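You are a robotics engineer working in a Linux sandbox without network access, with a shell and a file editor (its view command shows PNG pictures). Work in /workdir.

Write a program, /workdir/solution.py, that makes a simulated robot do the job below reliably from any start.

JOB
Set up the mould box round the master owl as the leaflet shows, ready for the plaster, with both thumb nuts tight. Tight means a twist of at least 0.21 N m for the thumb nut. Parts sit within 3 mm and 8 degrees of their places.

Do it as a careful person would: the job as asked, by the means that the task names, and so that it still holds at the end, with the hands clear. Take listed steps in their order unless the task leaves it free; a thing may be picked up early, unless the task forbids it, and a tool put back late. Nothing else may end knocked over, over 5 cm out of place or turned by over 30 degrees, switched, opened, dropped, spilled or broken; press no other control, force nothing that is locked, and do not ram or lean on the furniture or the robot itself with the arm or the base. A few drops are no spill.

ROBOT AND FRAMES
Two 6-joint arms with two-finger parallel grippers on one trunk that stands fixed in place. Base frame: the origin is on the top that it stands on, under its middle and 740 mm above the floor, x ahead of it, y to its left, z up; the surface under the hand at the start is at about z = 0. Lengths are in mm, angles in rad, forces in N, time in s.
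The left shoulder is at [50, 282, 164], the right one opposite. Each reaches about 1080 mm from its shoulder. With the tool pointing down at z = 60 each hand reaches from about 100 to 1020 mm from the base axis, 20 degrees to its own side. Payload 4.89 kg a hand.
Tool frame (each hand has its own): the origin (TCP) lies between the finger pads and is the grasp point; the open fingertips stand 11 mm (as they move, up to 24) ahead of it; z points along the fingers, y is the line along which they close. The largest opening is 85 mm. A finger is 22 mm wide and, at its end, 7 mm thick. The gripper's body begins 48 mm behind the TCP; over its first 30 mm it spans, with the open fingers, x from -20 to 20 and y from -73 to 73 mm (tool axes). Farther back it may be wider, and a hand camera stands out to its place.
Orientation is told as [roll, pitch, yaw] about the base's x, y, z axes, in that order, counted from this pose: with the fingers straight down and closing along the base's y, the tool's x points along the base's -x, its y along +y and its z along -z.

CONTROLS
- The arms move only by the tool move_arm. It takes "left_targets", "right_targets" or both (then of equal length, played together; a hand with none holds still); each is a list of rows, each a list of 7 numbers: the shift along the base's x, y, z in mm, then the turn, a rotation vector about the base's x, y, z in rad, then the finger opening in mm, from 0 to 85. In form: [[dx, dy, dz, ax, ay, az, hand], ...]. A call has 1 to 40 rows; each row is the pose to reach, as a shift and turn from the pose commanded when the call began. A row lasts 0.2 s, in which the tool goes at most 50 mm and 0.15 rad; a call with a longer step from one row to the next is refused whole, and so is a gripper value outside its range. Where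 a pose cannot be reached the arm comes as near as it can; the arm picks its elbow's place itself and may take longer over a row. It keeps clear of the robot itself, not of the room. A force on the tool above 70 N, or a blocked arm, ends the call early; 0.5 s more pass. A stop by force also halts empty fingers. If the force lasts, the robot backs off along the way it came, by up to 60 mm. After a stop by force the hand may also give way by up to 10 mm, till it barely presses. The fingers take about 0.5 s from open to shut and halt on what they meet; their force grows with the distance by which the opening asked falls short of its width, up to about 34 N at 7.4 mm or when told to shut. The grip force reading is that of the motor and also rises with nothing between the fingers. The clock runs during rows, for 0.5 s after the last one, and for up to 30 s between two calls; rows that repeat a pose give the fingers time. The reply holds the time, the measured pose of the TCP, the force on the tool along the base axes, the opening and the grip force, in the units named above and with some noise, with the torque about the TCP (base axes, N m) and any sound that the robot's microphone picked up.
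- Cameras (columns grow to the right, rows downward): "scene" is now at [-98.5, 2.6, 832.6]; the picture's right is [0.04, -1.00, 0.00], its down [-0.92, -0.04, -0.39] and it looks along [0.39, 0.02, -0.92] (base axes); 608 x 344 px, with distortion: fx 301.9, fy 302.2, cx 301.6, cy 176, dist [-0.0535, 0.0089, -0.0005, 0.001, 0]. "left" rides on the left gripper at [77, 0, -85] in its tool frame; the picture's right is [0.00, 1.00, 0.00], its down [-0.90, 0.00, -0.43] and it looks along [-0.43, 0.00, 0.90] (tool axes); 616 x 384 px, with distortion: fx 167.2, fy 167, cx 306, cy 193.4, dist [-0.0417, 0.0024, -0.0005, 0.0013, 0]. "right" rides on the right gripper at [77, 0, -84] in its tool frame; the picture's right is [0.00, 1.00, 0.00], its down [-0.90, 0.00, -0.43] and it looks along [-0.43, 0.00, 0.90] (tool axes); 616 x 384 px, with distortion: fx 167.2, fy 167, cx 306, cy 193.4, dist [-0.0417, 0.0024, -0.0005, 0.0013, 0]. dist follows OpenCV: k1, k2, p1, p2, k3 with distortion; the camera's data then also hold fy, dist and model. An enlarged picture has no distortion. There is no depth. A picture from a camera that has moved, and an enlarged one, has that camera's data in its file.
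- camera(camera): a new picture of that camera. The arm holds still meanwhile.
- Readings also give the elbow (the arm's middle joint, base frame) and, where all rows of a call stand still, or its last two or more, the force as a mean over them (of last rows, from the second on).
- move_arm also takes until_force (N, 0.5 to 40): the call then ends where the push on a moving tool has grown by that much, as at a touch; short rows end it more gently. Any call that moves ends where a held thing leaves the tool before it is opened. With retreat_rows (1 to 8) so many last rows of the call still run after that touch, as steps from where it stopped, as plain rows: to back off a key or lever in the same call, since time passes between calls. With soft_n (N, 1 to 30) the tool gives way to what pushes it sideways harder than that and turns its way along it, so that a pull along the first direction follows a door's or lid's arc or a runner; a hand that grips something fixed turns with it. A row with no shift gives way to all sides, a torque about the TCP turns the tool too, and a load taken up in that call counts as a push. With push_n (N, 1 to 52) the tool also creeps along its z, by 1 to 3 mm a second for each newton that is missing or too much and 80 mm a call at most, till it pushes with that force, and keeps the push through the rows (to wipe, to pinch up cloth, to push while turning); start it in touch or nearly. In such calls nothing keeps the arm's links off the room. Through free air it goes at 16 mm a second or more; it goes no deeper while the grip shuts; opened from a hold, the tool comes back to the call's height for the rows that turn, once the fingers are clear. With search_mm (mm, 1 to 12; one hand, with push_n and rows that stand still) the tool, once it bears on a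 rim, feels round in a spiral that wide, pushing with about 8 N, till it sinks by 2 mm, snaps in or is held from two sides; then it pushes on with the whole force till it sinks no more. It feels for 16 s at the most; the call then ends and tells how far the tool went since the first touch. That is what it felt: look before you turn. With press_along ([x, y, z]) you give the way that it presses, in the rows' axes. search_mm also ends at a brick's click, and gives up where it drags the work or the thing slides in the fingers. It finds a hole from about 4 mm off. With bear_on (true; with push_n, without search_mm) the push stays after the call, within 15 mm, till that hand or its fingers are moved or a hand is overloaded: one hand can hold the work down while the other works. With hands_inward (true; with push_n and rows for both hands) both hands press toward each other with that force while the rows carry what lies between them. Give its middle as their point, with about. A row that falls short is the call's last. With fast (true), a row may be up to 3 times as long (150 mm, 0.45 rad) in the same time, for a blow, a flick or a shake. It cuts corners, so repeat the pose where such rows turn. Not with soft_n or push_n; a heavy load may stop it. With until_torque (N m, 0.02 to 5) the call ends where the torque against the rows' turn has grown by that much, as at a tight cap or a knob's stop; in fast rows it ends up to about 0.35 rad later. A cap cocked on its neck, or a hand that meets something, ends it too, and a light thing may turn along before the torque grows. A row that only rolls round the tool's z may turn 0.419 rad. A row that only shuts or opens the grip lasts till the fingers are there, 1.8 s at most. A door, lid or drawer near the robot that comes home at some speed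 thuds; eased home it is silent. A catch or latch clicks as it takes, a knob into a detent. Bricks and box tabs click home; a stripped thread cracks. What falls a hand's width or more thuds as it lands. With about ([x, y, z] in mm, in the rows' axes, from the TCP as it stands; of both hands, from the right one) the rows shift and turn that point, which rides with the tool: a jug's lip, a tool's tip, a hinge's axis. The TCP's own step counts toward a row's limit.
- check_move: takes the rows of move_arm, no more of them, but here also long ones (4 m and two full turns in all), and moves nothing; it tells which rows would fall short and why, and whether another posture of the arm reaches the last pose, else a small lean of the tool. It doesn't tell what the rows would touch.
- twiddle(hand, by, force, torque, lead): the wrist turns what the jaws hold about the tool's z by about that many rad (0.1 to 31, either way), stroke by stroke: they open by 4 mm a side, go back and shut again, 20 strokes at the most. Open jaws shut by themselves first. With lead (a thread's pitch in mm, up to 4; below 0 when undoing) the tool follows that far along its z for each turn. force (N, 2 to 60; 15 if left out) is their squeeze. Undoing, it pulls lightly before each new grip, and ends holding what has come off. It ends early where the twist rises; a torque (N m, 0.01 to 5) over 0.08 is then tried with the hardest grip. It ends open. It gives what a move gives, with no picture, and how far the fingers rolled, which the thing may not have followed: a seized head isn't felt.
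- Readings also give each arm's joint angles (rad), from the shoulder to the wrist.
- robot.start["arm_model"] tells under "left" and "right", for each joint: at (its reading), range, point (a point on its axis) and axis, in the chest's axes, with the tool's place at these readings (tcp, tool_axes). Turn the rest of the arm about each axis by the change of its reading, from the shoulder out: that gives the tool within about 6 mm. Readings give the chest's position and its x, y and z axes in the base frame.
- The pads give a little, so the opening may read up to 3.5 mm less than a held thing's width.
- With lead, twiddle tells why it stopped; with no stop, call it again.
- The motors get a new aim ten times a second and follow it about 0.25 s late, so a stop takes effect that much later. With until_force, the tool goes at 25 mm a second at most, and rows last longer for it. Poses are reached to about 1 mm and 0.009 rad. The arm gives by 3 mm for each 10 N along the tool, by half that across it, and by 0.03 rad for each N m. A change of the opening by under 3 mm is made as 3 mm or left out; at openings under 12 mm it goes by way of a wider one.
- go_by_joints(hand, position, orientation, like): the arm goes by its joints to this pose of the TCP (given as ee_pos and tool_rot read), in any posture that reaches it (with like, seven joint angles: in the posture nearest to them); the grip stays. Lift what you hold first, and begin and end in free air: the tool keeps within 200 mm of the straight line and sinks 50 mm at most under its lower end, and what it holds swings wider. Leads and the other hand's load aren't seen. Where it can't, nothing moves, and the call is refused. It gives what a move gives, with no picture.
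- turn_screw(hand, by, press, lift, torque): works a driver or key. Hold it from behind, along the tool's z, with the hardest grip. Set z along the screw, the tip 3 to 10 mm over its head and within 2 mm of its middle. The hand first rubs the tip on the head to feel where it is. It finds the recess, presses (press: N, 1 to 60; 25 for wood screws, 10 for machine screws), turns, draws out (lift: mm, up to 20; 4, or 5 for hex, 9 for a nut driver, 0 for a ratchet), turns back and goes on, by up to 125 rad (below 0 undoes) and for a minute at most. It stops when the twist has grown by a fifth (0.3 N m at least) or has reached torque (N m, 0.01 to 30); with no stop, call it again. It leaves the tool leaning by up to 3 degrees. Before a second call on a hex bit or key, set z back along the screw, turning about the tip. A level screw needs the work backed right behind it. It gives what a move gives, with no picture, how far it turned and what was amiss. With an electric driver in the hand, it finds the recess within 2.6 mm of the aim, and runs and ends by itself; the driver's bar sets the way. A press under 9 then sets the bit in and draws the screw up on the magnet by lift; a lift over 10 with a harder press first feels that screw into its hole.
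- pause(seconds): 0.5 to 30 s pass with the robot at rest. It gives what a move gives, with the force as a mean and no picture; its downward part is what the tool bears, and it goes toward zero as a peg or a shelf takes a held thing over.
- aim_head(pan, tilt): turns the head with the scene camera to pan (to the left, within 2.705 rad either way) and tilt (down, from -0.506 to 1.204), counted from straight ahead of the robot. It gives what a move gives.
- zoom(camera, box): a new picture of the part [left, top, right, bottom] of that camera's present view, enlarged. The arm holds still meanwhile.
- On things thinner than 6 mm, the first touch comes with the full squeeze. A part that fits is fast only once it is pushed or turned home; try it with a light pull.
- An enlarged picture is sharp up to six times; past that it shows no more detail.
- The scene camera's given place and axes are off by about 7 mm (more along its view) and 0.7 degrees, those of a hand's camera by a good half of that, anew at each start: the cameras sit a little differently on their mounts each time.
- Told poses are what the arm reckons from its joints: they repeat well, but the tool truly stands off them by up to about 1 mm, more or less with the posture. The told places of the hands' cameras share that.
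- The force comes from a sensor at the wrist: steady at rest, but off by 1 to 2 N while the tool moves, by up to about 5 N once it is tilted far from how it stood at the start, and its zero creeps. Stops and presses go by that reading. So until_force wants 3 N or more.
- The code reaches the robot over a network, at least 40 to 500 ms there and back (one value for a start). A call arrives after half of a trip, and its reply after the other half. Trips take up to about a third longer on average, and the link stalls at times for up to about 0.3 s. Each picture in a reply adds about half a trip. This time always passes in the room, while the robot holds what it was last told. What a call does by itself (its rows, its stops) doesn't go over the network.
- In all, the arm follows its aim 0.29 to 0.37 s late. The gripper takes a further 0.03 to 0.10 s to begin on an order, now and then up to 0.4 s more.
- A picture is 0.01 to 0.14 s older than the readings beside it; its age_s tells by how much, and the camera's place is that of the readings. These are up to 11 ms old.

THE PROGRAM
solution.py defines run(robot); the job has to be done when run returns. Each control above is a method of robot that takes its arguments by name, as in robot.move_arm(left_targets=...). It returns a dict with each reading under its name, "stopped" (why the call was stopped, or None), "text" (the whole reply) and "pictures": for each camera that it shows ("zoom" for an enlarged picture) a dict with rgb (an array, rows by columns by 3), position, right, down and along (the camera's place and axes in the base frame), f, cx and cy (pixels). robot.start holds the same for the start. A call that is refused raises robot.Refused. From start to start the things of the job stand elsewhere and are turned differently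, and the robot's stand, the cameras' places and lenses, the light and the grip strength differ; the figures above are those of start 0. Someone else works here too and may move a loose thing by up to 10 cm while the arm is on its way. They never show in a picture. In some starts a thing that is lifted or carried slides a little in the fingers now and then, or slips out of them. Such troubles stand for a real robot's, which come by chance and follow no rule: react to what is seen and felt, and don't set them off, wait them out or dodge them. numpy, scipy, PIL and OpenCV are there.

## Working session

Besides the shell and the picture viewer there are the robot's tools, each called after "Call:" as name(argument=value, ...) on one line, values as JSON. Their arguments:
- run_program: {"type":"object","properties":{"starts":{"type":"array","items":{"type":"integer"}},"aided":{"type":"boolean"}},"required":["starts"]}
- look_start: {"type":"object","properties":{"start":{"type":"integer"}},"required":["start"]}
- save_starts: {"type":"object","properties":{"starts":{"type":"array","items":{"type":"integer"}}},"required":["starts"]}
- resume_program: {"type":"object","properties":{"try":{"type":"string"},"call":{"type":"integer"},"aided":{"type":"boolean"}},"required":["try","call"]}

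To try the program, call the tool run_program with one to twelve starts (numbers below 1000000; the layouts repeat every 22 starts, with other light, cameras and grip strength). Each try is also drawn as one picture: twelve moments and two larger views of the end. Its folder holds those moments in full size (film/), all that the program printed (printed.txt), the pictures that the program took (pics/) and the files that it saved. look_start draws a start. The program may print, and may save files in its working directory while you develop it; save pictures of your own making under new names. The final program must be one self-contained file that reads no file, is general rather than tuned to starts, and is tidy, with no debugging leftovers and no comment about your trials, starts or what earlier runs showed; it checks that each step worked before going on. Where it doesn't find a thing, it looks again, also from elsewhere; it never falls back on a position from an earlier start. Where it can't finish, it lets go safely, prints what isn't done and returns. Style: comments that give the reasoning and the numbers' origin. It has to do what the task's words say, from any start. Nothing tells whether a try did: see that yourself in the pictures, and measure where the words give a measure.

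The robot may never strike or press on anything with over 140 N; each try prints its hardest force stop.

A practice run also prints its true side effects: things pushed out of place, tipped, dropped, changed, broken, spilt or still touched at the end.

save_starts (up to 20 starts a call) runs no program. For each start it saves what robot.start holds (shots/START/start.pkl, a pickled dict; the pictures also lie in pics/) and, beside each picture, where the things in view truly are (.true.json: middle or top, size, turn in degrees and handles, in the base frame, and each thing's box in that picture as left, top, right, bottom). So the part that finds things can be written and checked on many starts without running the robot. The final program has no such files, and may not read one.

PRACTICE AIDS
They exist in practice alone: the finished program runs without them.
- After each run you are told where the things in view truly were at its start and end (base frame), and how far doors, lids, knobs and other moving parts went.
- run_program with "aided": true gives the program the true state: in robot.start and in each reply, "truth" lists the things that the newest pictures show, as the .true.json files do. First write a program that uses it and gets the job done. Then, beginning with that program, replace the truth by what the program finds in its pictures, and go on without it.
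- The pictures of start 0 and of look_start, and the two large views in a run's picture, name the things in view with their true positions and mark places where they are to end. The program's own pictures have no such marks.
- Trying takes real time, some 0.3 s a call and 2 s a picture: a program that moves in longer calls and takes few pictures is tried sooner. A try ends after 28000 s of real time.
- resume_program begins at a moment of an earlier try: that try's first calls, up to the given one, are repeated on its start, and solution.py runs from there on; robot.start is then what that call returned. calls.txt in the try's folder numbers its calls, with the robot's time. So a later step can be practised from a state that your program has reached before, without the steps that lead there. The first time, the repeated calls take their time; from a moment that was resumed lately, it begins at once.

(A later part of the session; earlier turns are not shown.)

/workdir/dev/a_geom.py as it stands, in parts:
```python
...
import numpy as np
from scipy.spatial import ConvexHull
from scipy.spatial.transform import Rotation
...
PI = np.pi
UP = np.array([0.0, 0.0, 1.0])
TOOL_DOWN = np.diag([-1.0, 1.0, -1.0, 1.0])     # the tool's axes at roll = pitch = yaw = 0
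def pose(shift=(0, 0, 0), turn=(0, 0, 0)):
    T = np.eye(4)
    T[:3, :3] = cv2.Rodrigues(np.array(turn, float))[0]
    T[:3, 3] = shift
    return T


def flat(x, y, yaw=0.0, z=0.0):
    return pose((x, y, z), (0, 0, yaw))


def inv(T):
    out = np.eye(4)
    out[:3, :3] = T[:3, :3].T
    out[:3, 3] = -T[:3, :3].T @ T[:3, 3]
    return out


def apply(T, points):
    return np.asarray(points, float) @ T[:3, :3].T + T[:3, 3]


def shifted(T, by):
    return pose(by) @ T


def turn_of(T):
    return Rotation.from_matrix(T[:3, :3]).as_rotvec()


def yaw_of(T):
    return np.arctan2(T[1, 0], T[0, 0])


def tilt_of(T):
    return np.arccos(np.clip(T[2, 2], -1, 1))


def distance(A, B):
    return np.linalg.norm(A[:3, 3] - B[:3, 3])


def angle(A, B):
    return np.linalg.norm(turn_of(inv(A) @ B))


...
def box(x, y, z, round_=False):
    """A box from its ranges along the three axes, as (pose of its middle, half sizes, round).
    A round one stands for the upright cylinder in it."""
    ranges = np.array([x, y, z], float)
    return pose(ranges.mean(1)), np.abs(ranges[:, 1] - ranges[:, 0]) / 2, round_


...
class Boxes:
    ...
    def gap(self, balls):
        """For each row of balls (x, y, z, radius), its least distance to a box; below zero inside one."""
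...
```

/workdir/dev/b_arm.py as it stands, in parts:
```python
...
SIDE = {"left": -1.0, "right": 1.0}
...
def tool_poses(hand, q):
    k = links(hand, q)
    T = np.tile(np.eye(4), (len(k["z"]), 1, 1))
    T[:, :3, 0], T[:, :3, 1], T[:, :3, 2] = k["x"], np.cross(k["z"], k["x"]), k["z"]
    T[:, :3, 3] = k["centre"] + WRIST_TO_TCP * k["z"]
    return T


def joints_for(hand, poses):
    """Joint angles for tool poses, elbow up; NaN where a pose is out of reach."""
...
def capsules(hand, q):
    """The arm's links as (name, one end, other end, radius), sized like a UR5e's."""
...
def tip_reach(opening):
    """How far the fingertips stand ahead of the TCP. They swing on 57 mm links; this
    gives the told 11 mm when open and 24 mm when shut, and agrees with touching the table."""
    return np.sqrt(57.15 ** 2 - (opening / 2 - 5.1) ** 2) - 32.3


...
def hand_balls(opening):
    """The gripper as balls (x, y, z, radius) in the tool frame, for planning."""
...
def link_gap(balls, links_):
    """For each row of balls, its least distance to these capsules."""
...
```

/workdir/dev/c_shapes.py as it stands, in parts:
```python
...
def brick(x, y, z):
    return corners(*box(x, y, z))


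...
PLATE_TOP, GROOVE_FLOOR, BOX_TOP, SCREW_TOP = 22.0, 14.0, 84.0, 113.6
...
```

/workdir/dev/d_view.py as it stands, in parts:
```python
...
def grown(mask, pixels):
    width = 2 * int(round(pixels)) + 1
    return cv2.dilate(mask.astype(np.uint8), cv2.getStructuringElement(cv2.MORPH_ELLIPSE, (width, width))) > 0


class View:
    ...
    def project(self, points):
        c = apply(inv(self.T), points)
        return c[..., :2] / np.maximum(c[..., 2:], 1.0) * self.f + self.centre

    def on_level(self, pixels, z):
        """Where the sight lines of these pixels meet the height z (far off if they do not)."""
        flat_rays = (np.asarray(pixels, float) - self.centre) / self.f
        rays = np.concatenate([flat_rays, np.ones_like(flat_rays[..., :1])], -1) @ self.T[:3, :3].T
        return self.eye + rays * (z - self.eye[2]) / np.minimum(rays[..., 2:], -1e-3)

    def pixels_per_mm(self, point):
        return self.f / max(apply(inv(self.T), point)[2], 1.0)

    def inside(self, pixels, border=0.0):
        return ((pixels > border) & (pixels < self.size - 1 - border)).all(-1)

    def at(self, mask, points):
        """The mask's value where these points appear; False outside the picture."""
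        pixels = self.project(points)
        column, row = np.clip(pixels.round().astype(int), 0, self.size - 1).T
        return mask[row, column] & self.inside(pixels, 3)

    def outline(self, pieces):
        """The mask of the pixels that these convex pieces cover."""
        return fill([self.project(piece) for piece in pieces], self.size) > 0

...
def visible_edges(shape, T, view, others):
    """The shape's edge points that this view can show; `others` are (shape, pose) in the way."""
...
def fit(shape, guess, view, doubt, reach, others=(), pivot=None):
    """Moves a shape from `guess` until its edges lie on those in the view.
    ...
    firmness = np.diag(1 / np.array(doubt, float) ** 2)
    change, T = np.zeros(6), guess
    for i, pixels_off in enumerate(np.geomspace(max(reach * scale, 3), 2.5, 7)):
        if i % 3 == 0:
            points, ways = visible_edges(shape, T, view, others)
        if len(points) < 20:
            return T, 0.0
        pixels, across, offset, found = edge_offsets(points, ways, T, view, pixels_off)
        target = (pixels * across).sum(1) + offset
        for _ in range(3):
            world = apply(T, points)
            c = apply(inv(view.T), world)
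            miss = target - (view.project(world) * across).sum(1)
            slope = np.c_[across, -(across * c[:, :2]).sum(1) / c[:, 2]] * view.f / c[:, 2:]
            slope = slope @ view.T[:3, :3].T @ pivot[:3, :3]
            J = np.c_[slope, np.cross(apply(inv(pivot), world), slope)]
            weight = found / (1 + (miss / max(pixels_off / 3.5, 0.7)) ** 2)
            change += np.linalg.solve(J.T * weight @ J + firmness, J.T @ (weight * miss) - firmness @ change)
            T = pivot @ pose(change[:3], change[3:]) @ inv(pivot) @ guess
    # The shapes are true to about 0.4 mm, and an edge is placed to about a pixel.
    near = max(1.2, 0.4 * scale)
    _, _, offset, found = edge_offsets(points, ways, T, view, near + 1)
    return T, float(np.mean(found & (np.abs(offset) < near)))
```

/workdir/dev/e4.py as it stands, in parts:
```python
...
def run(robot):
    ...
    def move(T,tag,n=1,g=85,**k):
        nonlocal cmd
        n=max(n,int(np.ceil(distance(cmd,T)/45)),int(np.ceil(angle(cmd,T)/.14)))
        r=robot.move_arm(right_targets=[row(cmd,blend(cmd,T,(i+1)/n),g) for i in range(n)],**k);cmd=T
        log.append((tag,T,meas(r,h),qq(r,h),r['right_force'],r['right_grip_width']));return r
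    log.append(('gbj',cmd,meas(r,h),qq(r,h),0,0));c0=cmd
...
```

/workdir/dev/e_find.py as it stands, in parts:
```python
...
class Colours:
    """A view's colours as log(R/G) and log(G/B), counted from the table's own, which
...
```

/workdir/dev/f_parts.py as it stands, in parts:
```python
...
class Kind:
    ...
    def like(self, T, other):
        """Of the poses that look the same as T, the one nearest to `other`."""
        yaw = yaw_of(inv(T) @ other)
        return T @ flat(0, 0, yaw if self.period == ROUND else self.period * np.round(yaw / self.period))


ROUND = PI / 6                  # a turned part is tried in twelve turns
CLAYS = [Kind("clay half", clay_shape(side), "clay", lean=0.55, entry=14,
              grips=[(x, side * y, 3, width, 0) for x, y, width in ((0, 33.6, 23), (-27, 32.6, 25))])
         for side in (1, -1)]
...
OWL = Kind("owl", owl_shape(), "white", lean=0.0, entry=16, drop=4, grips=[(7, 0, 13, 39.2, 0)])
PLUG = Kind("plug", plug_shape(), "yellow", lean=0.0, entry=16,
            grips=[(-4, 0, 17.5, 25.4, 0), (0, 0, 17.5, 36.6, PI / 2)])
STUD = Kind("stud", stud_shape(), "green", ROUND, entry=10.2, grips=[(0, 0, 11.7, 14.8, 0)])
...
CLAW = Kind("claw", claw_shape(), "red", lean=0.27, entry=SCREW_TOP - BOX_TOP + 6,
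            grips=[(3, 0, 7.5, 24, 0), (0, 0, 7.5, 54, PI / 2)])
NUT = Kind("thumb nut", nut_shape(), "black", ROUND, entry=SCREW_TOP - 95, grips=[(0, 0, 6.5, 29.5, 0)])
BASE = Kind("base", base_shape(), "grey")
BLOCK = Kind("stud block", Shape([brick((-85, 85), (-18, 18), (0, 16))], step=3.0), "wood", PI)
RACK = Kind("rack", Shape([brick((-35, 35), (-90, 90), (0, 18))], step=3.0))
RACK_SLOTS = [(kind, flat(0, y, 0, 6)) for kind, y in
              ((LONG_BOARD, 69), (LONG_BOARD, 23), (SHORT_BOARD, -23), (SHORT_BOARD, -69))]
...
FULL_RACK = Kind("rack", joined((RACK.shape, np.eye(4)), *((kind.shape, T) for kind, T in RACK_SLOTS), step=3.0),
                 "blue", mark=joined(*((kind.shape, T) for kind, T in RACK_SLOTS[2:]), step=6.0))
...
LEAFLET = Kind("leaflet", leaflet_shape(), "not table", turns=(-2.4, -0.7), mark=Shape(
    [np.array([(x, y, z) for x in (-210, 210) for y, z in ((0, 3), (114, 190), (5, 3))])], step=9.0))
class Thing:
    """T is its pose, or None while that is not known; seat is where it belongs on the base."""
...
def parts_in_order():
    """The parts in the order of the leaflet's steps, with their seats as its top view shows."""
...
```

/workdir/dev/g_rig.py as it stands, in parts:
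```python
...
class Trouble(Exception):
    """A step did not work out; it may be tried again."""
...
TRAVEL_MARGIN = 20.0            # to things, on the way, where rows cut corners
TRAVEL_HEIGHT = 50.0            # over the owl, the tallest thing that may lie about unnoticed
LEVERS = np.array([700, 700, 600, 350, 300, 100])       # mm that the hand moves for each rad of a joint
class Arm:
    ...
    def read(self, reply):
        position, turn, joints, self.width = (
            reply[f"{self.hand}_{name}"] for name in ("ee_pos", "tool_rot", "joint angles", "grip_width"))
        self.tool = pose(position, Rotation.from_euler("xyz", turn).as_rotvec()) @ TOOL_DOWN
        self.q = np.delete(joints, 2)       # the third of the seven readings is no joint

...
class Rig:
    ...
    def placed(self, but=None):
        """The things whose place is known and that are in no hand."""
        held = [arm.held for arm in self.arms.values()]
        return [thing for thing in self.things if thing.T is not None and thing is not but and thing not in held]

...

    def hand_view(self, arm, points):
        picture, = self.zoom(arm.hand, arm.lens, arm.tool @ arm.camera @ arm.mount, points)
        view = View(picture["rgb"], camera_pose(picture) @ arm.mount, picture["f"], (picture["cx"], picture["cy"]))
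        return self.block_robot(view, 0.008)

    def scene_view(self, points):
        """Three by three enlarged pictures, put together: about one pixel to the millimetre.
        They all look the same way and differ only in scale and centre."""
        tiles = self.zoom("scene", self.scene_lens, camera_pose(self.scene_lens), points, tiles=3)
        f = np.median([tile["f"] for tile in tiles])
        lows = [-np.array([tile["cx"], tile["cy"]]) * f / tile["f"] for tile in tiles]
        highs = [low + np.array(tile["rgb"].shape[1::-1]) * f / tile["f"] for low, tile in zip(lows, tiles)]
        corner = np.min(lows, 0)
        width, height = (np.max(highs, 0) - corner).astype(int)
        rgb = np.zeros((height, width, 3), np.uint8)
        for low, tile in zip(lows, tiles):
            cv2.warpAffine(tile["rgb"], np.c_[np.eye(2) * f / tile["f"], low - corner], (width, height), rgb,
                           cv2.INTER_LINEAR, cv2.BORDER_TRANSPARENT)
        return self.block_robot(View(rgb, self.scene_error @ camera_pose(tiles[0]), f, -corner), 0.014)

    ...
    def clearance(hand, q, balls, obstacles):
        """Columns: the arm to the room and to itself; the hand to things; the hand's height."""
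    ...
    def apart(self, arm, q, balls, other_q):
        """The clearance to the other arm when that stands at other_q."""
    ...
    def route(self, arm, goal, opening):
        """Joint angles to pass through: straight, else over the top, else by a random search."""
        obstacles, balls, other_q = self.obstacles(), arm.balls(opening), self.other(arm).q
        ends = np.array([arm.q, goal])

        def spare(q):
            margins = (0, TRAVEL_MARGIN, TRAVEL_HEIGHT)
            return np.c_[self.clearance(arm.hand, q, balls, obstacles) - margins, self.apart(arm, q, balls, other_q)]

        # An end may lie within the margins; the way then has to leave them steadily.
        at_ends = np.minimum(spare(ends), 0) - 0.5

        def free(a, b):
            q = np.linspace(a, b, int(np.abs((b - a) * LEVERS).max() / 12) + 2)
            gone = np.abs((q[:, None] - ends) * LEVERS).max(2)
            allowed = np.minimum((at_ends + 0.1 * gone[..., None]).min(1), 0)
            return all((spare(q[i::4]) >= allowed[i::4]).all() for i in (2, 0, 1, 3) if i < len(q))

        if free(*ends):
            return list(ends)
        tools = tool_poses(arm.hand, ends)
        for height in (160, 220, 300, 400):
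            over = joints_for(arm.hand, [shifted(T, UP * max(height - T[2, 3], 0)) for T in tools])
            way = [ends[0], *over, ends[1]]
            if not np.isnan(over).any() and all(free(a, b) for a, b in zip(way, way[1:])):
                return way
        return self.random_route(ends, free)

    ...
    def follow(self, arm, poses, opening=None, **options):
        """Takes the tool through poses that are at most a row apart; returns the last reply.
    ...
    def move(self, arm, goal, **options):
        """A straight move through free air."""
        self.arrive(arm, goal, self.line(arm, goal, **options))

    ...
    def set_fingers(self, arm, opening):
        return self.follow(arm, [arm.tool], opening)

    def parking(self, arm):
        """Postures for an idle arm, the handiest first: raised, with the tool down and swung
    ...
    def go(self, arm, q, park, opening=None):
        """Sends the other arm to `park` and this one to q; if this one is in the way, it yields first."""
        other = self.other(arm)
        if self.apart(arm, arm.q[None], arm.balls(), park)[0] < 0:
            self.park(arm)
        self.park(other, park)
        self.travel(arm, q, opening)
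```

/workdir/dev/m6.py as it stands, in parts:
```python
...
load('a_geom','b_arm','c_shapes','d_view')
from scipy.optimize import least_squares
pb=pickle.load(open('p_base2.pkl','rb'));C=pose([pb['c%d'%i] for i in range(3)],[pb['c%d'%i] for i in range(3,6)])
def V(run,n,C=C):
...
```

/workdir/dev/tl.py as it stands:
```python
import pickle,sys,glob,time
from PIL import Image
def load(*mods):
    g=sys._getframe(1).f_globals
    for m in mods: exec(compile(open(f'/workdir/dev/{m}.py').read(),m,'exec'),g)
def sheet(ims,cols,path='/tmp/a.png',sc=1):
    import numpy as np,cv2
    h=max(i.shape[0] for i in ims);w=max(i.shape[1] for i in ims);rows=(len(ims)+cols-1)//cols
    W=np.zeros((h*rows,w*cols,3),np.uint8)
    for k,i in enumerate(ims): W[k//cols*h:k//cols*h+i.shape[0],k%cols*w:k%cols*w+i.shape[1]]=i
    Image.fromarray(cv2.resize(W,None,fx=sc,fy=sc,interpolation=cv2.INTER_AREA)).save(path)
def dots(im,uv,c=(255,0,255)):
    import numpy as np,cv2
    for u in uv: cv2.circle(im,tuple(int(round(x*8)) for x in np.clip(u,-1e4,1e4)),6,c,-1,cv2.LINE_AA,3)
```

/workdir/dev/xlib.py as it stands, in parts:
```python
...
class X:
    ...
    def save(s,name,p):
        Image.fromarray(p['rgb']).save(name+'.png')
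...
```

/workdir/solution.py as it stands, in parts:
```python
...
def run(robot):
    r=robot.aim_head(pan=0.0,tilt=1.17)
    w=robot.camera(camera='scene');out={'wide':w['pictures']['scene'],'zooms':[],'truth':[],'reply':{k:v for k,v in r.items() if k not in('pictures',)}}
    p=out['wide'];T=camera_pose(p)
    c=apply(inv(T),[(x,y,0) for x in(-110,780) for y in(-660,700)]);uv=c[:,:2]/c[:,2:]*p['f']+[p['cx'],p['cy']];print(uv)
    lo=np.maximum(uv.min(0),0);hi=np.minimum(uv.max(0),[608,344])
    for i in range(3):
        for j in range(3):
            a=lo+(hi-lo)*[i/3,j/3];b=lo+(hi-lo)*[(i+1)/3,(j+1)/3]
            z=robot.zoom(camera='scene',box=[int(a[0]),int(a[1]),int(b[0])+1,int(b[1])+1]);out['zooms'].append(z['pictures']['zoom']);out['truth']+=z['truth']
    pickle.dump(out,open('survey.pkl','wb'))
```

```bash
cd /workdir/dev; python - <<'EOF'
s=open('a_geom.py').read()
s=s.replace("from scipy.spatial import ConvexHull","from scipy.optimize import least_squares\nfrom scipy.spatial import ConvexHull")
open('a_geom.py','w').write(s)
s=open('d_view.py').read()
s=s.replace('''            weight = found / (1 + (miss / max(pixels_off / 3.5, 0.7)) ** 2)
''','''            weight = trust * found / (1 + (miss / max(pixels_off / 3.5, 0.7)) ** 2)
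''')
s=s.replace('''        target = (pixels * across).sum(1) + offset
''','''        target = (pixels * across).sum(1) + offset
        # Neighbouring points err alike: all together count as 30 measurements good to 0.15 mm.
        trust = 30 / len(points) / max(0.15 * scale, 0.4) ** 2
''')
s+='''

def best_fit(shape, guesses, view, doubt, reach, others=(), pivot=None):
    """Tries the guesses in turn until one fits beyond doubt; returns the best."""
    best = guesses[0], 0.0
    for guess in guesses:
        best = max(best, fit(shape, guess, view, doubt, reach, others, pivot), key=lambda result: result[1])
        if best[1] > 0.85:
            break
    return best
'''
open('d_view.py','w').write(s)
s=open('g_rig.py').read()
s=s.replace('''        def free(a, b):
''','''        def free(a, b, steadily=0.1):
''').replace("at_ends + 0.1 * gone","at_ends + steadily * gone")
s=s.replace("all(free(a, b) for a, b in zip(way, way[1:])):","all(map(free, way, way[1:], (0, 0.1, 0))):")
s=s.replace("# An end may lie within the margins; the way then has to leave them steadily.","# An end may lie within the margins; the way then has to leave them steadily or straight up.")
open('g_rig.py','w').write(s)
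EOF
cat > h_look.py <<'EOF'

# ----------------------------------------------------------------------------
# Looking: the table, the cameras' errors, the search for things, and close looks.
# ----------------------------------------------------------------------------

def around(thing, margin):
    """Points that frame a thing with a margin."""
    cloud = thing.kind.shape.cloud
    low, high = cloud.min(0) - (margin, margin, 0), cloud.max(0) + (margin, margin, 2)
    return apply(thing.T, brick(*zip(low, high)))


def levelled(T):
    return flat(T[0, 3], T[1, 3], yaw_of(T))


class Looker(Rig):
    CELL = 10.0     # the table is mapped in cells this wide, to know where no camera has looked yet

    def __init__(self, robot):
        super().__init__(robot)
        self.parts = parts_in_order()
        self.leaflet, self.base, self.rack, self.block = (Thing(kind) for kind in (LEAFLET, BASE, RACK, BLOCK))
        self.things = [self.leaflet, self.base, self.rack, self.block] + self.parts
        self.set_table((-110, -660), (780, 700))       # as far as the arms could reach on it
        self.walls = []

    def set_table(self, low, high):
        """The table stands in a corner, with walls along its far and its left edge."""
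        self.table = np.array([low[:2], high[:2]], float)
        self.walls = [box((high[0], 2000), (-2000, 2000), (-800, 2000)),
                      box((-2000, 2000), (high[1], 2000), (-800, 2000))]

    def table_corners(self):
        return brick(*self.table.T, (0, 0))

    def occluders(self, but=None):
        return [(thing.kind.shape, thing.T) for thing in self.things if thing.T is not None and thing is not but]

    def bare_table(self, view, but=None):
        """The pixels that show the table, or something on it that is not known yet."""
        ground = view.on_level(np.indices(view.size[::-1])[::-1].transpose(1, 2, 0), 0)[..., :2]
        free = ((ground > self.table[0]) & (ground < self.table[1] + 15)).all(2) & ~view.blocked
        for shape, T in self.occluders(but):
            if view.inside(view.project(apply(T, shape.points[::20])), -30).any():
                body = view.outline([apply(T, piece) for piece in shape.pieces])
                free &= ~grown(body, min(2 * view.pixels_per_mm(T[:3, 3]), 12))
        return free

    def first_look(self):
        """Finds the table's edges and the base, and from the base the scene camera's height and tilt."""
        self.call("aim_head", pan=0.0, tilt=1.17)       # nearly as far down as the head goes
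        self.scene_lens = self.call("camera", camera="scene")["pictures"]["scene"]
        reach = self.table_corners()
        for attempt in range(4):
            view = self.scene_view(reach)
            colours = Colours(view, ~view.blocked)
            # The table is the largest plain patch of its colour; the floor is like it, but patterned.
            plain = (np.hypot(colours.red, colours.yellow) < 0.06) & ~view.blocked
            _, labels, stats, _ = cv2.connectedComponentsWithStats((~grown(~plain, 4)).astype(np.uint8))
            pixels = np.argwhere(grown(labels == 1 + stats[1:, 4].argmax(), 4))[::5, ::-1]
            self.set_table(*np.percentile(view.on_level(pixels, 0), (0.03, 99.97), axis=0))
            for _, _, T in spot([BASE], 1, view, colours, self.bare_table(view), (), level=(10, 0.015, 0.015)):
                self.base.T = levelled(T)
                self.scene_error = self.base.T @ inv(T)
                view.T = self.scene_error @ view.T
                self.set_table(*np.percentile(view.on_level(pixels, 0), (0.03, 99.97), axis=0))
                self.forget_cover()
                return self.survey(view)
            for arm in self.arms.values():
                parks = self.parking(arm)
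                self.park(arm, parks[2 * attempt % len(parks)])
        raise Trouble("the base is nowhere to be seen")

    def forget_cover(self):
        x, y = (np.arange(low + 15, high - 15, self.CELL) for low, high in self.table.T)
        self.cells = np.stack(np.meshgrid(x, y, [0.0], indexing="ij"), -1)[:, :, 0]
        self.unseen = np.ones(self.cells.shape[:2], bool)

    def missing(self):
        return [thing for thing in self.things if thing.T is None]

    def survey(self, view):
        """Looks for all missing things in a view, the large ones first."""
        free = self.bare_table(view)
        colours = Colours(view, free)
        for kinds in ([LEAFLET], [BASE], [RACK], CLAYS, [PLUG], [BLOCK], [CLAW], [STUD], [OWL], [NUT]):
            wanted = [thing for thing in self.missing() if thing.kind in kinds]
            sought = [FULL_RACK] if kinds == [RACK] else kinds
            for _, kind, T in spot(sought, len(wanted), view, colours, free, self.occluders()) if wanted else ():
                if kind is FULL_RACK:
                    self.rack.T = T
                    for board_kind, slot in RACK_SLOTS:
                        next(thing for thing in self.missing() if thing.kind is board_kind).T = T @ slot
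                elif thing := next((thing for thing in self.missing() if thing.kind is kind), None):
                    thing.T = T
        clear = ~grown(~free, min(10 * view.pixels_per_mm(view.on_level(view.size / 2, 0)), 25))
        self.unseen &= ~view.at(clear, self.cells.reshape(-1, 3)).reshape(self.unseen.shape)

    def search(self, wanted, near=None):
        """Looks until the wanted things are found: round the point `near`, then with the scene
        camera, then with the hands at each patch of the table that no camera has shown yet."""
        def done():
            return all(thing.T is not None for thing in wanted)

        if near is not None:
            self.forget_cover()
            self.look_at(near)
        if not done():
            for arm in self.arms.values():
                self.park(arm)
            self.survey(self.scene_view(self.table_corners()))
        for _ in range(14):
            if done():
                return
            balls = np.c_[self.cells.reshape(-1, 3) + 8 * UP, np.zeros(self.unseen.size)][:, None]
            feet = [link for hand in SIDE for link in capsules(hand, np.zeros(6))[:1]]
            gaps = np.minimum.reduce([boxes.gap(balls) for boxes in self.obstacles()] + [link_gap(balls, feet)])
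            patches = cv2.GaussianBlur((self.unseen & (gaps > 14).reshape(self.unseen.shape)).astype(float), (0, 0), 2)
            if patches.max() < 0.25:
                break
            # Things lie where the robot can work: the nearer to the base, the likelier.
            away = np.linalg.norm(self.cells - (self.base.T[:3, 3] if near is None else near), axis=2)
            target = self.cells.reshape(-1, 3)[((patches > 0.2) * patches * np.exp(-away / 250)).argmax()]
            self.look_at(target)
            self.unseen &= np.linalg.norm(self.cells - target, axis=2) > 35
        if not done():
            raise Trouble("not found: " + ", ".join(thing.kind.name for thing in wanted if thing.T is None))

    def posture(self, arm, q, balls, merit):
        """Of rows of postures q (n, k, 6), the one of most merit for which the other arm can
        make room. Returns (merit, its index, the other arm's posture) or None."""
        other, best = self.other(arm), None
        parks = self.parking(other)
        # A park costs more the less handy it is, and the present one costs nothing.
        costs = [0 if np.abs(park - other.q).max() < 0.03 else 0.5 + 0.2 * i for i, park in enumerate(parks)]
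        for i in np.argsort(-merit)[:12]:
            if merit[i] == -np.inf or (best and merit[i] < best[0]):
                break
            for j in np.argsort(costs):
                if self.apart(arm, q[i], balls, parks[j]).min() > 0:
                    best = max(best or (-np.inf,), (merit[i] - costs[j], i, parks[j]), key=lambda b: b[0])
                    break
        return best

    def lookout(self, arm, tools, target):
        """Of these tool poses, the handiest from which the camera has a free sight of the target."""
        q = joints_for(arm.hand, tools)
        q = q[~np.isnan(q).any(1)]
        if not len(q):
            return None
        obstacles, balls = self.obstacles(), arm.balls()
        safe = (self.clearance(arm.hand, q, balls, obstacles) > (3, TRAVEL_MARGIN, TRAVEL_HEIGHT)).all(1)
        merit = np.minimum(self.sight_gap(arm, q, target, obstacles), 30) / 10 - self.effort(arm, q)
        best = self.posture(arm, q[:, None], balls, np.where(safe, merit, -np.inf))
        return best and (best[0], arm, q[best[1]], best[2])

    def sight_gap(self, arm, q, target, obstacles):
        """How far the line from the hand's camera to a point passes by everything else."""
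        eyes = (tool_poses(arm.hand, q) @ arm.camera)[:, None, :3, 3]
        line = target + 25 * UP + (eyes - target - 25 * UP) * np.linspace(0.05, 0.9, 12)[:, None]
        line = np.concatenate([line, np.zeros((*line.shape[:2], 1))], 2)
        other = self.other(arm)
        links_ = capsules(arm.hand, q)[:4] + capsules(other.hand, other.q)[:3]
        return np.minimum.reduce([boxes.gap(line) for boxes in obstacles] + [link_gap(line, links_)])

    @staticmethod
    def effort(arm, q):
        return np.linalg.norm((q - arm.q) * LEVERS, axis=1) / 500

    def look_at(self, target):
        """Surveys the table round a point with whichever hand sees it best."""
        choices = []
        for arm in self.arms.values():
            # The camera looks 25 degrees past the fingers, and they hide what is beyond 40.
            tools = [flat(*target[:2], yaw) @ pose((77 - back, 0, height)) @ TOOL_DOWN
                     for yaw in np.arange(12) * PI / 6 for back, height in ((0, 180), (120, 180), (60, 280), (180, 280))]
            choices.append(self.lookout(arm, tools, target))
        for _, arm, q, park in sorted(filter(None, choices), key=lambda choice: -choice[0])[:1]:
            self.go(arm, q, park)
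            self.survey(self.hand_view(arm, target + brick((-170, 170), (-170, 170), (0, 0))))

    def calibrate(self, arm):
        """Measures how the hand's camera really sits. The hand turns on the spot over the base,
        which shows the tool's axis in the camera's frame; a step aside shows the turn about it."""
        x, y = np.clip(self.base.T[0, 3], 240, 380), self.base.T[1, 3]
        middle, sights = flat(x, y, 0, 230), []
        roll = joints_for(arm.hand, middle @ TOOL_DOWN)[0, 5]
        turns = [np.sign(arm.q[5] + 1e-9) * turn for turn in (2.36, 0.79, -0.79, -2.36)]
        for aside, turn in [(0, turn) for turn in turns] + [(-110 * SIDE[arm.hand], turns[-1] / 3)]:
            tool = shifted(middle, (0, aside, 0)) @ TOOL_DOWN @ flat(0, 0, turn - roll)
            if choice := self.lookout(arm, [tool], self.base.T[:3, 3]):
                self.go(*choice[1:])
                view = self.hand_view(arm, around(self.base, 30))
                free = self.bare_table(view, self.base)
                for _, _, T in spot([BASE], 1, view, Colours(view, free), free, (), level=(8, 0.02, 0.02)):
                    T, _ = fit(BASE.shape, T, view, (9, 9, 9, 0.05, 0.05, 0.05), 1.5, self.occluders(self.base))
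                    sights.append((view.T @ inv(arm.mount), view.T, T))
        if len(sights) < 3:
            raise Trouble(f"the {arm.hand} hand did not see the base")
        # The painted owl tells the base's ends apart; most views decide.
        ends = [flat(0, 0, PI * (angle(T, self.base.T) > PI / 2)) for _, _, T in sights]
        flip = flat(0, 0, PI * (np.mean([end[0, 0] for end in ends]) < 0))
        start = levelled(sights[0][2] @ ends[0] @ flip)
        probes = brick((-100, 100), (-60, 60), (PLATE_TOP, BOX_TOP))
        seen = [(told, apply(inv(used) @ T @ end @ flip, probes)) for (told, used, T), end in zip(sights, ends)]

        def unknowns(p):
            return pose(p[:3], p[3:6]), start @ pose((*p[6:8], 0), p[8:])

        def misses(p):
            mount, base = unknowns(p)
            # The mount's errors are told as 4 mm and 0.007 rad; the views agree to about 0.3 mm.
            return np.r_[np.ravel([apply(told @ mount, points) - apply(base, probes) for told, points in seen]),
                         p[:3] / 8, p[3:6] / 0.01, p[8:10] / 0.002]

        result = least_squares(misses, np.zeros(11), x_scale="jac")
        if np.abs(result.fun[:-8]).max() > 2.5:
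            raise Trouble("the views of the base do not agree")
        arm.mount, base = unknowns(result.x)
        return levelled(base), flip

    def align_scene(self, base, flip):
        """Moves the scene camera, and all that it found, to agree with a hand's view of the base."""
        change = base @ inv(self.base.T @ flip)
        self.scene_error = change @ self.scene_error
        for thing in self.placed():
            thing.T = change @ thing.T
        self.base.T = base
        # Each wall is taken at its place beside the work.
        edges = apply(change, [(self.table[0, 0], 0, 0), (200, self.table[0, 1], 0),
                               (self.table[1, 0], 0, 0), (200, self.table[1, 1], 0)])
        self.set_table(np.diag(edges[:2]), np.diag(edges[2:]))

    def sight(self, arm, thing):
        """Measures a thing's pose from close by; where it is not there, its pose becomes unknown."""
        view = self.hand_view(arm, around(thing, 22))
        kind, others = thing.kind, self.occluders(thing)
        if abs(thing.T[2, 3]) < 1 and tilt_of(thing.T) < 0.01:
            free = self.bare_table(view, thing)
            found = [T for _, _, T in spot([kind], 2, view, Colours(view, free), free, others)]
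            T = min(found, key=lambda T: distance(T, thing.T), default=None)
        else:
            guesses = [thing.T @ flat(x, y) for y in (0, 4, -4, 8, -8) for x in (0, 5, -5)]
            T, edges = best_fit(kind.shape, guesses, view, (3, 3, 0.3, 0.01, 0.003, 0.03), 2.5, others, thing.T)
            T = T if edges > 0.5 else None
        thing.T = None if T is None else kind.like(T, thing.T)

    def sight_base(self, arm):
        """Measures the base anew, as this hand sees it from here."""
        view = self.hand_view(arm, around(self.base, 6))
        start = levelled(self.base.T)
        guesses = [start @ flat(x, y) for x in (0, 5, -5) for y in (0, 5, -5)]
        T, edges = best_fit(BASE.shape, guesses, view, (3, 3, 0.7, 0.002, 0.002, 0.02), 2.5, self.occluders(self.base))
        if edges < 0.55:
            raise Trouble("the base is not where it was")
        for part in self.parts:
            if part.done:
                part.T = T @ inv(self.base.T) @ part.T
        self.base.T = T
        return view

    def sight_held(self, arm):
        """Measures how the part sits in the hand. The pads fix it sideways, but it may slide or swivel."""
        part = arm.held
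        view = self.hand_view(arm, around(part, 8))
        slips = [pose()] + [pose((x, 0, z), (0, swivel, 0))
                            for z in (0, 4, 8) for x in (0, 4, -4) for swivel in (0, 0.15, -0.15)][1:]
        T, edges = best_fit(part.kind.shape, [arm.tool @ slip @ arm.grip for slip in slips], view,
                            (2, 0.5, 1, 0.005, 0.03, 0.012), 2.5, (), arm.tool)
        if edges < 0.4:
            raise Trouble(f"the {part.kind.name} cannot be made out in the hand")
        arm.grip, part.T = inv(arm.tool) @ T, T
EOF
cat > i_job.py <<'EOF'

# ----------------------------------------------------------------------------
# The job: choosing grasps, taking each part, seating it and checking it.
# ----------------------------------------------------------------------------

HOVER = 70.0            # from this far back along the tool a part lies in the middle of the picture
LEANS = (0.0, 0.26, 0.52, 0.78)


class Grasp:
    """A way to hold a part. `tool` is the tool's pose in the part's frame."""

    def __init__(self, x, y, tip, width, turn, flip, lean):
        self.width, self.lean = width, abs(lean)
        # A leaning finger, 22 mm wide, is raised until its lower corner is where its tip would be.
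        self.tool = (flat(x, y, turn + flip, tip + 11 * abs(np.sin(lean))) @ TOOL_DOWN
                     @ pose(turn=(0, lean, 0)) @ pose((0, 0, -tip_reach(width))))


class Job(Looker):
    def stance(self, arm, tools, backs, opening, part, base_merit=0.0):
        """The best of these tool poses to work at, each come to from `backs` away.
        Returns (merit, its index, the joints at its far end, the other arm's posture) or None."""
        shares = (0, 0.12, 0.3, 0.6, 1)
        q = joints_for(arm.hand, [shifted(T, back * share) for T, back in zip(tools, backs) for share in shares])
        q = q.reshape(len(tools), len(shares), 6)
        index = np.nonzero(np.ptp(q[..., 5], axis=1) < 1)[0]        # also drops those out of reach
        if not len(index):
            return None
        q, balls, obstacles = q[index], hand_balls(opening), self.obstacles(part)
        spare = self.clearance(arm.hand, q.reshape(-1, 6), balls, obstacles).reshape(len(q), -1, 3).min(1)
        target = tools[0][:3, 3] - 15 * UP
        merit = (np.minimum(spare[:, 1], 8) + np.minimum(spare[:, 0], 20) / 5 - self.effort(arm, q[:, -1])
                 - np.maximum(np.abs(q[:, 0, 5]) - 2.5, 0) * 8
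                 + np.minimum(self.sight_gap(arm, q[:, -1], target, obstacles), 10) / 4)
        if part.kind is NUT:
            merit -= np.abs(q[:, 0, 5])
        best = self.posture(arm, q, balls, np.where((spare > (0, 0.8, 0.5)).all(1), merit, -np.inf))
        return best and (best[0], index[best[1]], q[best[1], -1], best[2])

    def seat_of(self, part):
        return self.base.T @ part.seat

    def set_down_stance(self, arm, part, target, tool, width):
        """The stance for setting a part down at `target`, with the tool at `tool` in its frame."""
        kind = part.kind
        targets = [shifted(target, kind.drop * UP) @ alike for alike in kind.alike]
        best = self.stance(arm, [T @ tool for T in targets], [UP * (kind.entry + 25)] * len(targets), width + 7, part)
        return best and (best[0], targets[best[1]], *best[2:])

    def plan(self, part, target):
        """The best hand and grasp to take a part to `target`, or anywhere if that is None."""
        kind, plans = part.kind, []
        for lean in LEANS:
            if (target is not None and lean > kind.lean) or (plans and max(plans)[0] > 20):
                break
            grasps = [Grasp(x, y, tip if target is not None else min(tip, 3), width, turn, flip, way * lean)
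                      for x, y, tip, width, turn in kind.grips
                      for flip in ((0, PI) if kind.period != ROUND else (0,)) for way in ((1, -1) if lean else (1,))]
            for arm, grasp in itertools.product(self.arms.values(), grasps):
                end = (14,) if target is None else self.set_down_stance(arm, part, target, grasp.tool, grasp.width)
                tools = [part.T @ alike @ grasp.tool for alike in kind.alike]
                for play in (16, 9) if end else ():
                    if start := self.stance(arm, tools, [-HOVER * T[:3, 2] for T in tools], grasp.width + play, part):
                        merit = start[0] + end[0] - 8 * lean + (play - 16) / 2
                        plans.append((merit, len(plans), arm, grasp, tools[start[1]], grasp.width + play, *start[2:]))
        return max(plans)[2:] if plans else None

    def take(self, part, target):
        """Picks a part up so that it can go to `target`; returns the arm, or None if no grasp allows that."""
        sure = False
        for _ in range(6):
            if part.T is None:
                self.search([part], near=last)
            if not (plan := self.plan(part, target)):
                return None
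            arm, grasp, tool, opening, q, park = plan
            self.go(arm, q, park, opening)
            if sure:
                break
            last, expected = part.T[:3, 3] * (1, 1, 0), part.T
            self.sight(arm, part)
            sure = part.T is not None and distance(part.T, expected) < 10
        else:
            raise Trouble(f"the {part.kind.name} does not stay put")
        reply = self.line(arm, tool, until_force=5)
        if distance(arm.tool, tool) > 2.5:
            self.back_off(arm)
            raise Trouble(f"the hand met something on its way to the {part.kind.name}")
        self.set_fingers(arm, 0)
        # The pads give by up to 3.5 mm.
        if not -4.5 < arm.width - grasp.width < 2.5:
            self.set_fingers(arm, opening)
            self.back_off(arm)
            raise Trouble(f"the fingers closed to {arm.width} mm on the {part.kind.name}")
        # The pads have centred the part and turned it square to them.
        grip = inv(part.T @ inv(inv(tool) @ part.T) @ inv(tool) @ tool) @ part.T
        slid = (inv(arm.tool) @ tool)[:3, 3] * (1, 0, 1)
        arm.held, arm.grip, arm.gripped = part, shifted(inv(tool) @ part.T, slid), grasp.width
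        self.back_off(arm)
        return arm

    def back_off(self, arm, way=None):
        self.move(arm, shifted(arm.tool, -HOVER * arm.tool[:3, 2] if way is None else way))

    def let_go(self, arm):
        part = arm.held
        self.set_fingers(arm, arm.gripped + 7)
        arm.held = None
        part.T = shifted(part.T, -part.kind.drop * UP)

    def seat(self, arm):
        part, kind = arm.held, arm.held.kind
        if not (end := self.set_down_stance(arm, part, self.seat_of(part), inv(arm.grip), arm.gripped)):
            raise Trouble(f"the {kind.name} cannot be seated from this grasp")
        _, target, q, park = end
        self.go(arm, q, park)
        for height in (kind.entry + 6, kind.entry + 3):
            self.sight_base(arm)
            self.sight_held(arm)
            target = kind.like(self.seat_of(part), part.T)
            self.move(arm, shifted(target, height * UP) @ inv(arm.grip))
        home = shifted(target, kind.drop * UP)
        self.line(arm, shifted(home, (0 if kind.drop else -2.5) * UP) @ inv(arm.grip), until_force=5)
        if kind is NUT:
            raise Trouble("stop at the nut")
        for _ in range(2):
            if part.T[2, 3] - home[2, 3] > 1.2:
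                self.follow(arm, [arm.tool] * 2, push_n=10, search_mm=3, press_along=[0, 0, -1])
        self.let_go(arm)
        self.back_off(arm, 50 * UP)
        self.check(arm, part)

    def check(self, arm, part):
        self.sight_base(arm)
        view = self.hand_view(arm, around(part, 6))
        seat = part.kind.like(self.seat_of(part), part.T)
        T, edges = best_fit(part.kind.shape, [seat, part.T], view, (1.5, 1.5, 1.5, 0.03, 0.03, 0.03), 2.5,
                            self.occluders(part), seat)
        part.T = T
        part.done = edges > 0.4 and distance(T, seat) < 2 and angle(T, seat) < 0.08
        if not part.done:
            raise Trouble(f"the {part.kind.name} is not in its place")

    def run(self):
        self.first_look()
        for i, arm in enumerate(self.arms.values()):
            base, flip = self.calibrate(arm)
            if i == 0:
                self.align_scene(base, flip)
            if self.missing():
                self.survey(self.scene_view(self.table_corners()))
        if self.missing():
            self.search(self.parts)
        for part in self.parts:
            arm = self.take(part, self.seat_of(part))
            self.seat(arm)


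def run(robot):
    Job(robot).run()
EOF
cat > z_debug.py <<'EOF'

# ---- development only ----
import pickle, time, traceback, os
from PIL import Image
np.set_printoptions(precision=2, suppress=True, linewidth=170)
DBG = dict(n=0, calls=0, t=0.0, job=None, pics=0)
def rel(A, B):
    D = inv(A) @ B
    return '(%.2f %.2f %.2f | %.0f %.0f %.0f mrad)' % (*D[:3, 3], *(1000 * turn_of(D)))
def log(*a): print('[%d %.0fs]' % (DBG['calls'], DBG['t']), *a, flush=True)
_call = Rig.call
def call(self, control, **k):
    r = _call(self, control, **k); DBG['calls'] += 1; DBG['t'] = r.get('time', DBG['t']); DBG['job'] = self; DBG['reply'] = r
    opts = {a: b for a, b in k.items() if 'targets' not in a}
    if control not in ('zoom', 'camera', 'aim_head') and (opts or r['stopped']):
        hand = k.get('hand') or ('left' if 'left_targets' in k else 'right')
        extra = [l for l in r['text'].split('\n') if not l.startswith(('left_', 'right_', 'time', 'chest', 'head'))]
        log('  ', control, opts, 'z %.2f' % r[hand + '_ee_pos'][2], 'F', r[hand + '_force'], 'M', r[hand + '_ft_torque'], 'w', r[hand + '_grip_width'], '|', ' / '.join(extra)[:400])
    return r
Rig.call = call
def wrap(cls, name, after=None, before=None):
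    f = getattr(cls, name)
    def g(self, *a, **k):
        s = before(self, *a, **k) if before else None
        t = time.process_time(); r = f(self, *a, **k); DBG['cpu'] = time.process_time() - t
        if after: after(self, s, r, *a, **k)
        return r
    setattr(cls, name, g)
def snap(self, name, things, view=None):
    view = view or DBG['view']; im = view.rgb.copy(); DBG['pics'] += 1
    im[view.blocked] = im[view.blocked] * 0.7 + (0, 0, 50)
    for t in things:
        if t.T is not None:
            for u in view.project(apply(t.T, visible_edges(t.kind.shape, t.T, view, self.occluders(t))[0])):
                cv2.circle(im, tuple(int(x * 8) for x in u), 5, (255, 0, 255), -1, cv2.LINE_AA, 3)
    n = 'd%03d_%s' % (DBG['calls'], name.replace(' ', '_'))
    Image.fromarray(im).save(n + '.jpg', quality=88)
    if view.size[0] < 700:
        pickle.dump(dict(png=cv2.imencode('.png', view.rgb)[1], T=view.T, f=view.f, centre=view.centre, blocked=np.packbits(view.blocked), things=[(t.kind.name, t.T) for t in self.things],
                     focus=[self.things.index(t) for t in things], arms={h: (a.tool, a.q, a.width, a.grip) for h, a in self.arms.items()}), open(n + '.pkl', 'wb'))
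def keep(self, s, r, *a, **k): DBG['view'] = r
wrap(Rig, 'hand_view', keep); wrap(Rig, 'scene_view', keep)
_best_fit = best_fit
def best_fit(*a, **k):
    r = _best_fit(*a, **k); DBG['edges'] = r[1]; return r
_spot = spot
def spot(*a, **k):
    r = _spot(*a, **k); DBG['edges'] = r[0][0] if r else 0; return r
_lsq = least_squares
def least_squares(*a, **k):
    r = _lsq(*a, **k); log('calib', r.x[:3], 1000 * r.x[3:6], 'tilt', 1000 * r.x[8:10], 'rms %.2f max %.2f n %d' % (r.fun[:-8].std(), np.abs(r.fun[:-8]).max(), len(r.fun) // 24)); return r
def a_survey(self, s, r, view):
    new = [t for t in s if t.T is not None]
    log('survey %.1fs' % DBG['cpu'], 'found', [(t.kind.name, *t.T[:2, 3].round().astype(int).tolist()) for t in new] if len(new) < 6 else len(new), 'missing', [t.kind.name for t in self.missing()]); snap(self, 'survey', new)
wrap(Looker, 'survey', a_survey, lambda self, v: self.missing())
wrap(Looker, 'look_at', None, lambda self, t: log('look_at', t))
wrap(Looker, 'align_scene', lambda self, s, r, *a: log('table', self.table.ravel(), 'base', self.base.T[:2, 3], np.degrees(yaw_of(self.base.T)).round(1)))
def a_sight(self, s, r, arm, t):
    log('sight', t.kind.name, 'LOST' if t.T is None else rel(s, t.T), 'q %.2f' % DBG['edges']); snap(self, 'sight_' + t.kind.name, [t])
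wrap(Looker, 'sight', a_sight, lambda self, arm, t: t.T)
def a_base(self, s, r, arm):
    log('  base', rel(s, self.base.T), 'z %.2f e %.2f' % (self.base.T[2, 3], DBG['edges'])); snap(self, 'base', [self.base])
wrap(Looker, 'sight_base', a_base, lambda self, arm: self.base.T)
def a_held(self, s, r, arm):
    D = arm.grip @ inv(s); log('  held', rel(pose(), D), 'e %.2f' % DBG['edges'], 'w', arm.width, 'off seat', rel(arm.held.kind.like(self.seat_of(arm.held), arm.held.T), arm.held.T)); snap(self, 'held_' + arm.held.kind.name, [arm.held])
wrap(Looker, 'sight_held', a_held, lambda self, arm: arm.grip)
wrap(Job, 'plan', lambda self, s, r, part, target: log('plan %.1fs' % DBG['cpu'], part.kind.name, part.T[:3, 3], r and (r[0].hand, 'lean', r[1].lean, 'open', r[3], 'q', r[4], 'park', r[5][[0, 2]])))
wrap(Rig, 'route', lambda self, s, r, *a: (len(r) not in (2, 4) or DBG['cpu'] > 1.5) and log('route', len(r), '%.1fs' % DBG['cpu']))
wrap(Job, 'let_go', None, lambda self, arm: log('  let go at', rel(arm.held.kind.like(self.seat_of(arm.held), arm.held.T), arm.held.T)))
_check = Job.check
def check(self, arm, part):
    try: return _check(self, arm, part)
    finally:
        if part.T is not None: log('CHECK', part.kind.name, part.done, rel(part.kind.like(self.seat_of(part), part.T), part.T), 'e %.2f' % DBG['edges'])
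        snap(self, 'check_' + part.kind.name, [part])
Job.check = check
_T = Trouble.__init__
def _init(self, *a): _T(self, *a); log('TROUBLE', *a)
Trouble.__init__ = _init
_run = run
def run(robot):
    try: _run(robot)
    except Exception: print(traceback.format_exc()[-1500:])
EOF
cat > build.sh <<'EOF'
#!/bin/bash
cd /workdir/dev; cat a_geom.py b_arm.py c_shapes.py d_view.py e_find.py f_parts.py g_rig.py h_look.py i_job.py "$@" > ../solution.py; python -c "
import runpy,time;t=time.time();runpy.run_path('../solution.py');print('built',round(time.time()-t,1),'s')"; wc -l ../solution.py
EOF
chmod +x build.sh; ./build.sh z_debug.py
```

```text
built 0.6 s
1598 ../solution.py
```

```bash
cd /workdir/dev; sed -i '/grip = inv(part.T @ inv(inv(tool)/d' i_job.py; ./build.sh z_debug.py
```

```text
built 0.4 s
1597 ../solution.py
```

Call:
run_program(starts=[0], aided=true)

```text
start 0: the program ran to its end; ended at 78 s after 61 calls; force stops 0; side effects: mb bed1 is still touched; picture: runs/008_start0/film.png
truly, at the start (base frame, mm): mould base middle [301.0, 74.0, 57.0], turned -94.0 degrees; long mould board middle [295.0, 342.0, 41.0], turned -115.0 degrees; short mould board middle [212.0, 380.0, 37.0], turned -115.0 degrees; long mould board middle [337.0, 322.0, 41.0], turned -115.0 degrees; short mould board middle [253.0, 361.0, 37.0], turned -115.0 degrees; clay bed half middle [216.0, -210.0, 8.0], turned -83.0 degrees; clay bed half middle [285.0, -185.0, 8.0], turned -89.0 degrees; master owl middle [355.0, -113.0, 19.0], turned 82.0 degrees; pouring plug middle [445.0, 65.0, 13.0], turned 127.0 degrees; register stud middle [40.0, -158.0, 12.0], turned -24.0 degrees; register stud middle [502.0, -321.0, 12.0], turned -68.0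 degrees; register stud middle [376.0, -366.0, 12.0], turned 93.0 degrees; register stud middle [467.0, -50.0, 12.0], turned -55.0 degrees; clamp claw middle [112.0, -291.0, 9.0], turned 42.0 degrees; clamp claw middle [77.0, -210.0, 9.0], turned -37.0 degrees; thumb nut middle [98.0, 123.0, 9.0], turned -179.0 degrees
truly, at the end (base frame, mm): mould base middle [301.0, 74.0, 57.0], turned -94.0 degrees; long mould board middle [295.0, 342.0, 41.0], turned -115.0 degrees; short mould board middle [212.0, 380.0, 37.0], turned -115.0 degrees; long mould board middle [337.0, 322.0, 41.0], turned -115.0 degrees; short mould board middle [253.0, 361.0, 37.0], turned -115.0 degrees; clay bed half middle [216.0, -210.0, 8.0], turned -83.0 degrees; clay bed half middle [326.0, 73.0, 69.0], turned -95.0 degrees; master owl middle [355.0, -113.0, 19.0], turned 82.0 degrees; pouring plug middle [445.0, 65.0, 13.0], turned 127.0 degrees; register stud middle [40.0, -158.0, 12.0], turned -24.0 degrees; register stud middle [502.0, -321.0, 12.0], turned -68.0 degrees; register stud middle [376.0, -366.0, 12.0], turned 93.0 degrees; register stud middle [467.0, -50.0, 12.0], turned -55.0 degrees; clamp claw middle [112.0, -291.0, 9.0], turned 42.0 degrees; clamp claw middle [77.0, -210.0, 9.0], turned -37.0 degrees; thumb nut middle [98.0, 123.0, 9.0], turned -179.0 degrees
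[11 1s] survey 2.1s found 18 missing ['claw']
[24 37s] calib [ 1.53  2.52 -6.9 ] [-3.31 -0.72  6.36] tilt [ 0.89 -0.45] rms 0.15 max 0.30 n 4
[24 37s] table [ -74.15 -553.12  747.7   647.87] base [303.41  74.86] -94.1
[33 37s] survey 0.4s found [] missing ['claw']
[44 62s] calib [ 0.09 -0.32 -5.06] [-9.73 -4.57 -2.07] tilt [ 0.08 -0.32] rms 0.15 max 0.38 n 3
[53 62s] survey 0.5s found [('claw', 114, -291)] missing []
[53 62s] plan 0.2s clay half [ 264.93 -185.2     0.  ] ('right', 'lean', 0.0, 'open', 39, 'q', array([ 0.37, -0.25,  2.47,  2.22,  1.57, -1.22]), 'park', array([-0.45,  1.6 ]))
[55 66s] sight clay half (0.43 -2.90 0.00 | -0 0 3 mrad) q 0.90
[55 66s] plan 0.2s clay half [ 262.03 -185.68    0.  ] ('right', 'lean', 0.0, 'open', 39, 'q', array([ 0.37, -0.26,  2.47,  2.21,  1.57, -1.22]), 'park', array([-0.45,  1.6 ]))
[57 72s]    move_arm {'until_force': 5} z 27.70 F [-0.1, 0.4, -0.2] M [-0.05, -0.02, 0.0] w 39.3 | right joints allow a turn about the tool's z of: [4.189, -1.745]
[61 78s] TROUBLE the base is not where it was
Traceback (most recent call last):
  File "solution.py", line 1596, in run
    try: _run(robot)
         ~~~~^^^^^^^
  File "solution.py", line 1514, in run
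    Job(robot).run()
    ~~~~~~~~~~~~~~^^
  File "solution.py", line 1510, in run
    self.seat(arm)
    ~~~~~~~~~^^^^^
  File "solution.py", line 1472, in seat
    self.sight_base(arm)
    ~~~~~~~~~~~~~~~^^^^^
  File "solution.py", line 1539, in g
    t = time.process_time(); r = f(self, *a, **k); DBG['cpu'] = time.process_time() - t
                                 ~^^^^^^^^^^^^^^^
  File "solution.py", line 1337, in sight_base
    raise Trouble("the base is not where it was")
<run_path>.Trouble: the base is not where it was
```

```bash
cd /workdir/dev; cat > sh.py <<'EOF'
from tl import *
import numpy as np,cv2,os
run=sorted(glob.glob(f'/workdir/runs/{sys.argv[1]}*'))[0];cols=int(sys.argv[2]);sc=float(sys.argv[3])
fs=[f for p in sys.argv[4:] for f in sorted(glob.glob(f'{run}/{p}')) if f[-3:] in('jpg','png')]
ims=[]
for f in fs:
    im=np.array(Image.open(f).convert('RGB'))
    if im.shape[1]>700 and len(fs)>1: im=cv2.resize(im,(616,int(616*im.shape[0]/im.shape[1])),interpolation=cv2.INTER_AREA)
    cv2.putText(im,os.path.basename(f)[:-4],(4,16),0,.6,(255,255,0),2);ims.append(im)
sheet(ims,cols,sc=sc);print(len(ims))
EOF
ls ../runs/008_start0/pics | grep png | tr '\n' ' '; cut -c1-100 ../runs/008_start0/calls.txt | sed -n '12,26p;34,45p' | cut -c1-60
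```

```text
000_left.png 000_right.png 000_scene.png 002_scene.png 003_zoom.png 004_zoom.png 005_zoom.png 006_zoom.png 007_zoom.png 008_zoom.png 009_zoom.png 010_zoom.png 011_zoom.png 015_zoom.png 018_zoom.png 020_zoom.png 024_zoom.png 028_zoom.png 029_zoom.png 030_zoom.png 031_zoom.png 032_zoom.png 033_zoom.png 034_zoom.png 035_zoom.png 037_zoom.png 038_zoom.png 042_zoom.png 044_zoom.png 047_zoom.png 049_zoom.png 052_zoom.png 053_zoom.png 054_zoom.png 055_zoom.png 056_zoom.png 057_zoom.png 058_zoom.png 059_zoom.png 060_zoom.png 061_zoom.png 063_zoom.png 071_zoom.png 12 8.2 s move_arm
13 11.7 s move_arm
14 11.8 s zoom
15 15.3 s move_arm
16 15.4 s zoom
17 19.0 s move_arm
18 19.1 s zoom
19 24.6 s move_arm
20 28.1 s move_arm
21 28.2 s zoom
22 33.7 s move_arm
23 37.2 s move_arm
24 37.3 s zoom
25 37.8 s zoom
26 37.9 s zoom
34 42.8 s move_arm
35 47.1 s move_arm
36 47.2 s zoom
37 50.9 s move_arm
38 51.0 s zoom
39 54.6 s move_arm
40 55.0 s zoom
41 58.4 s move_arm
42 58.5 s zoom
43 62.2 s move_arm
44 62.3 s zoom
45 62.5 s zoom
```

```bash
cd /workdir/dev; python sh.py 008 3 1 'pics/01[58]*' 'pics/02[04]*' 'pics/028*' 'pics/04[2479]*' 'pics/052*' 'd055*' 'pics/071*'
```

```text
12
```

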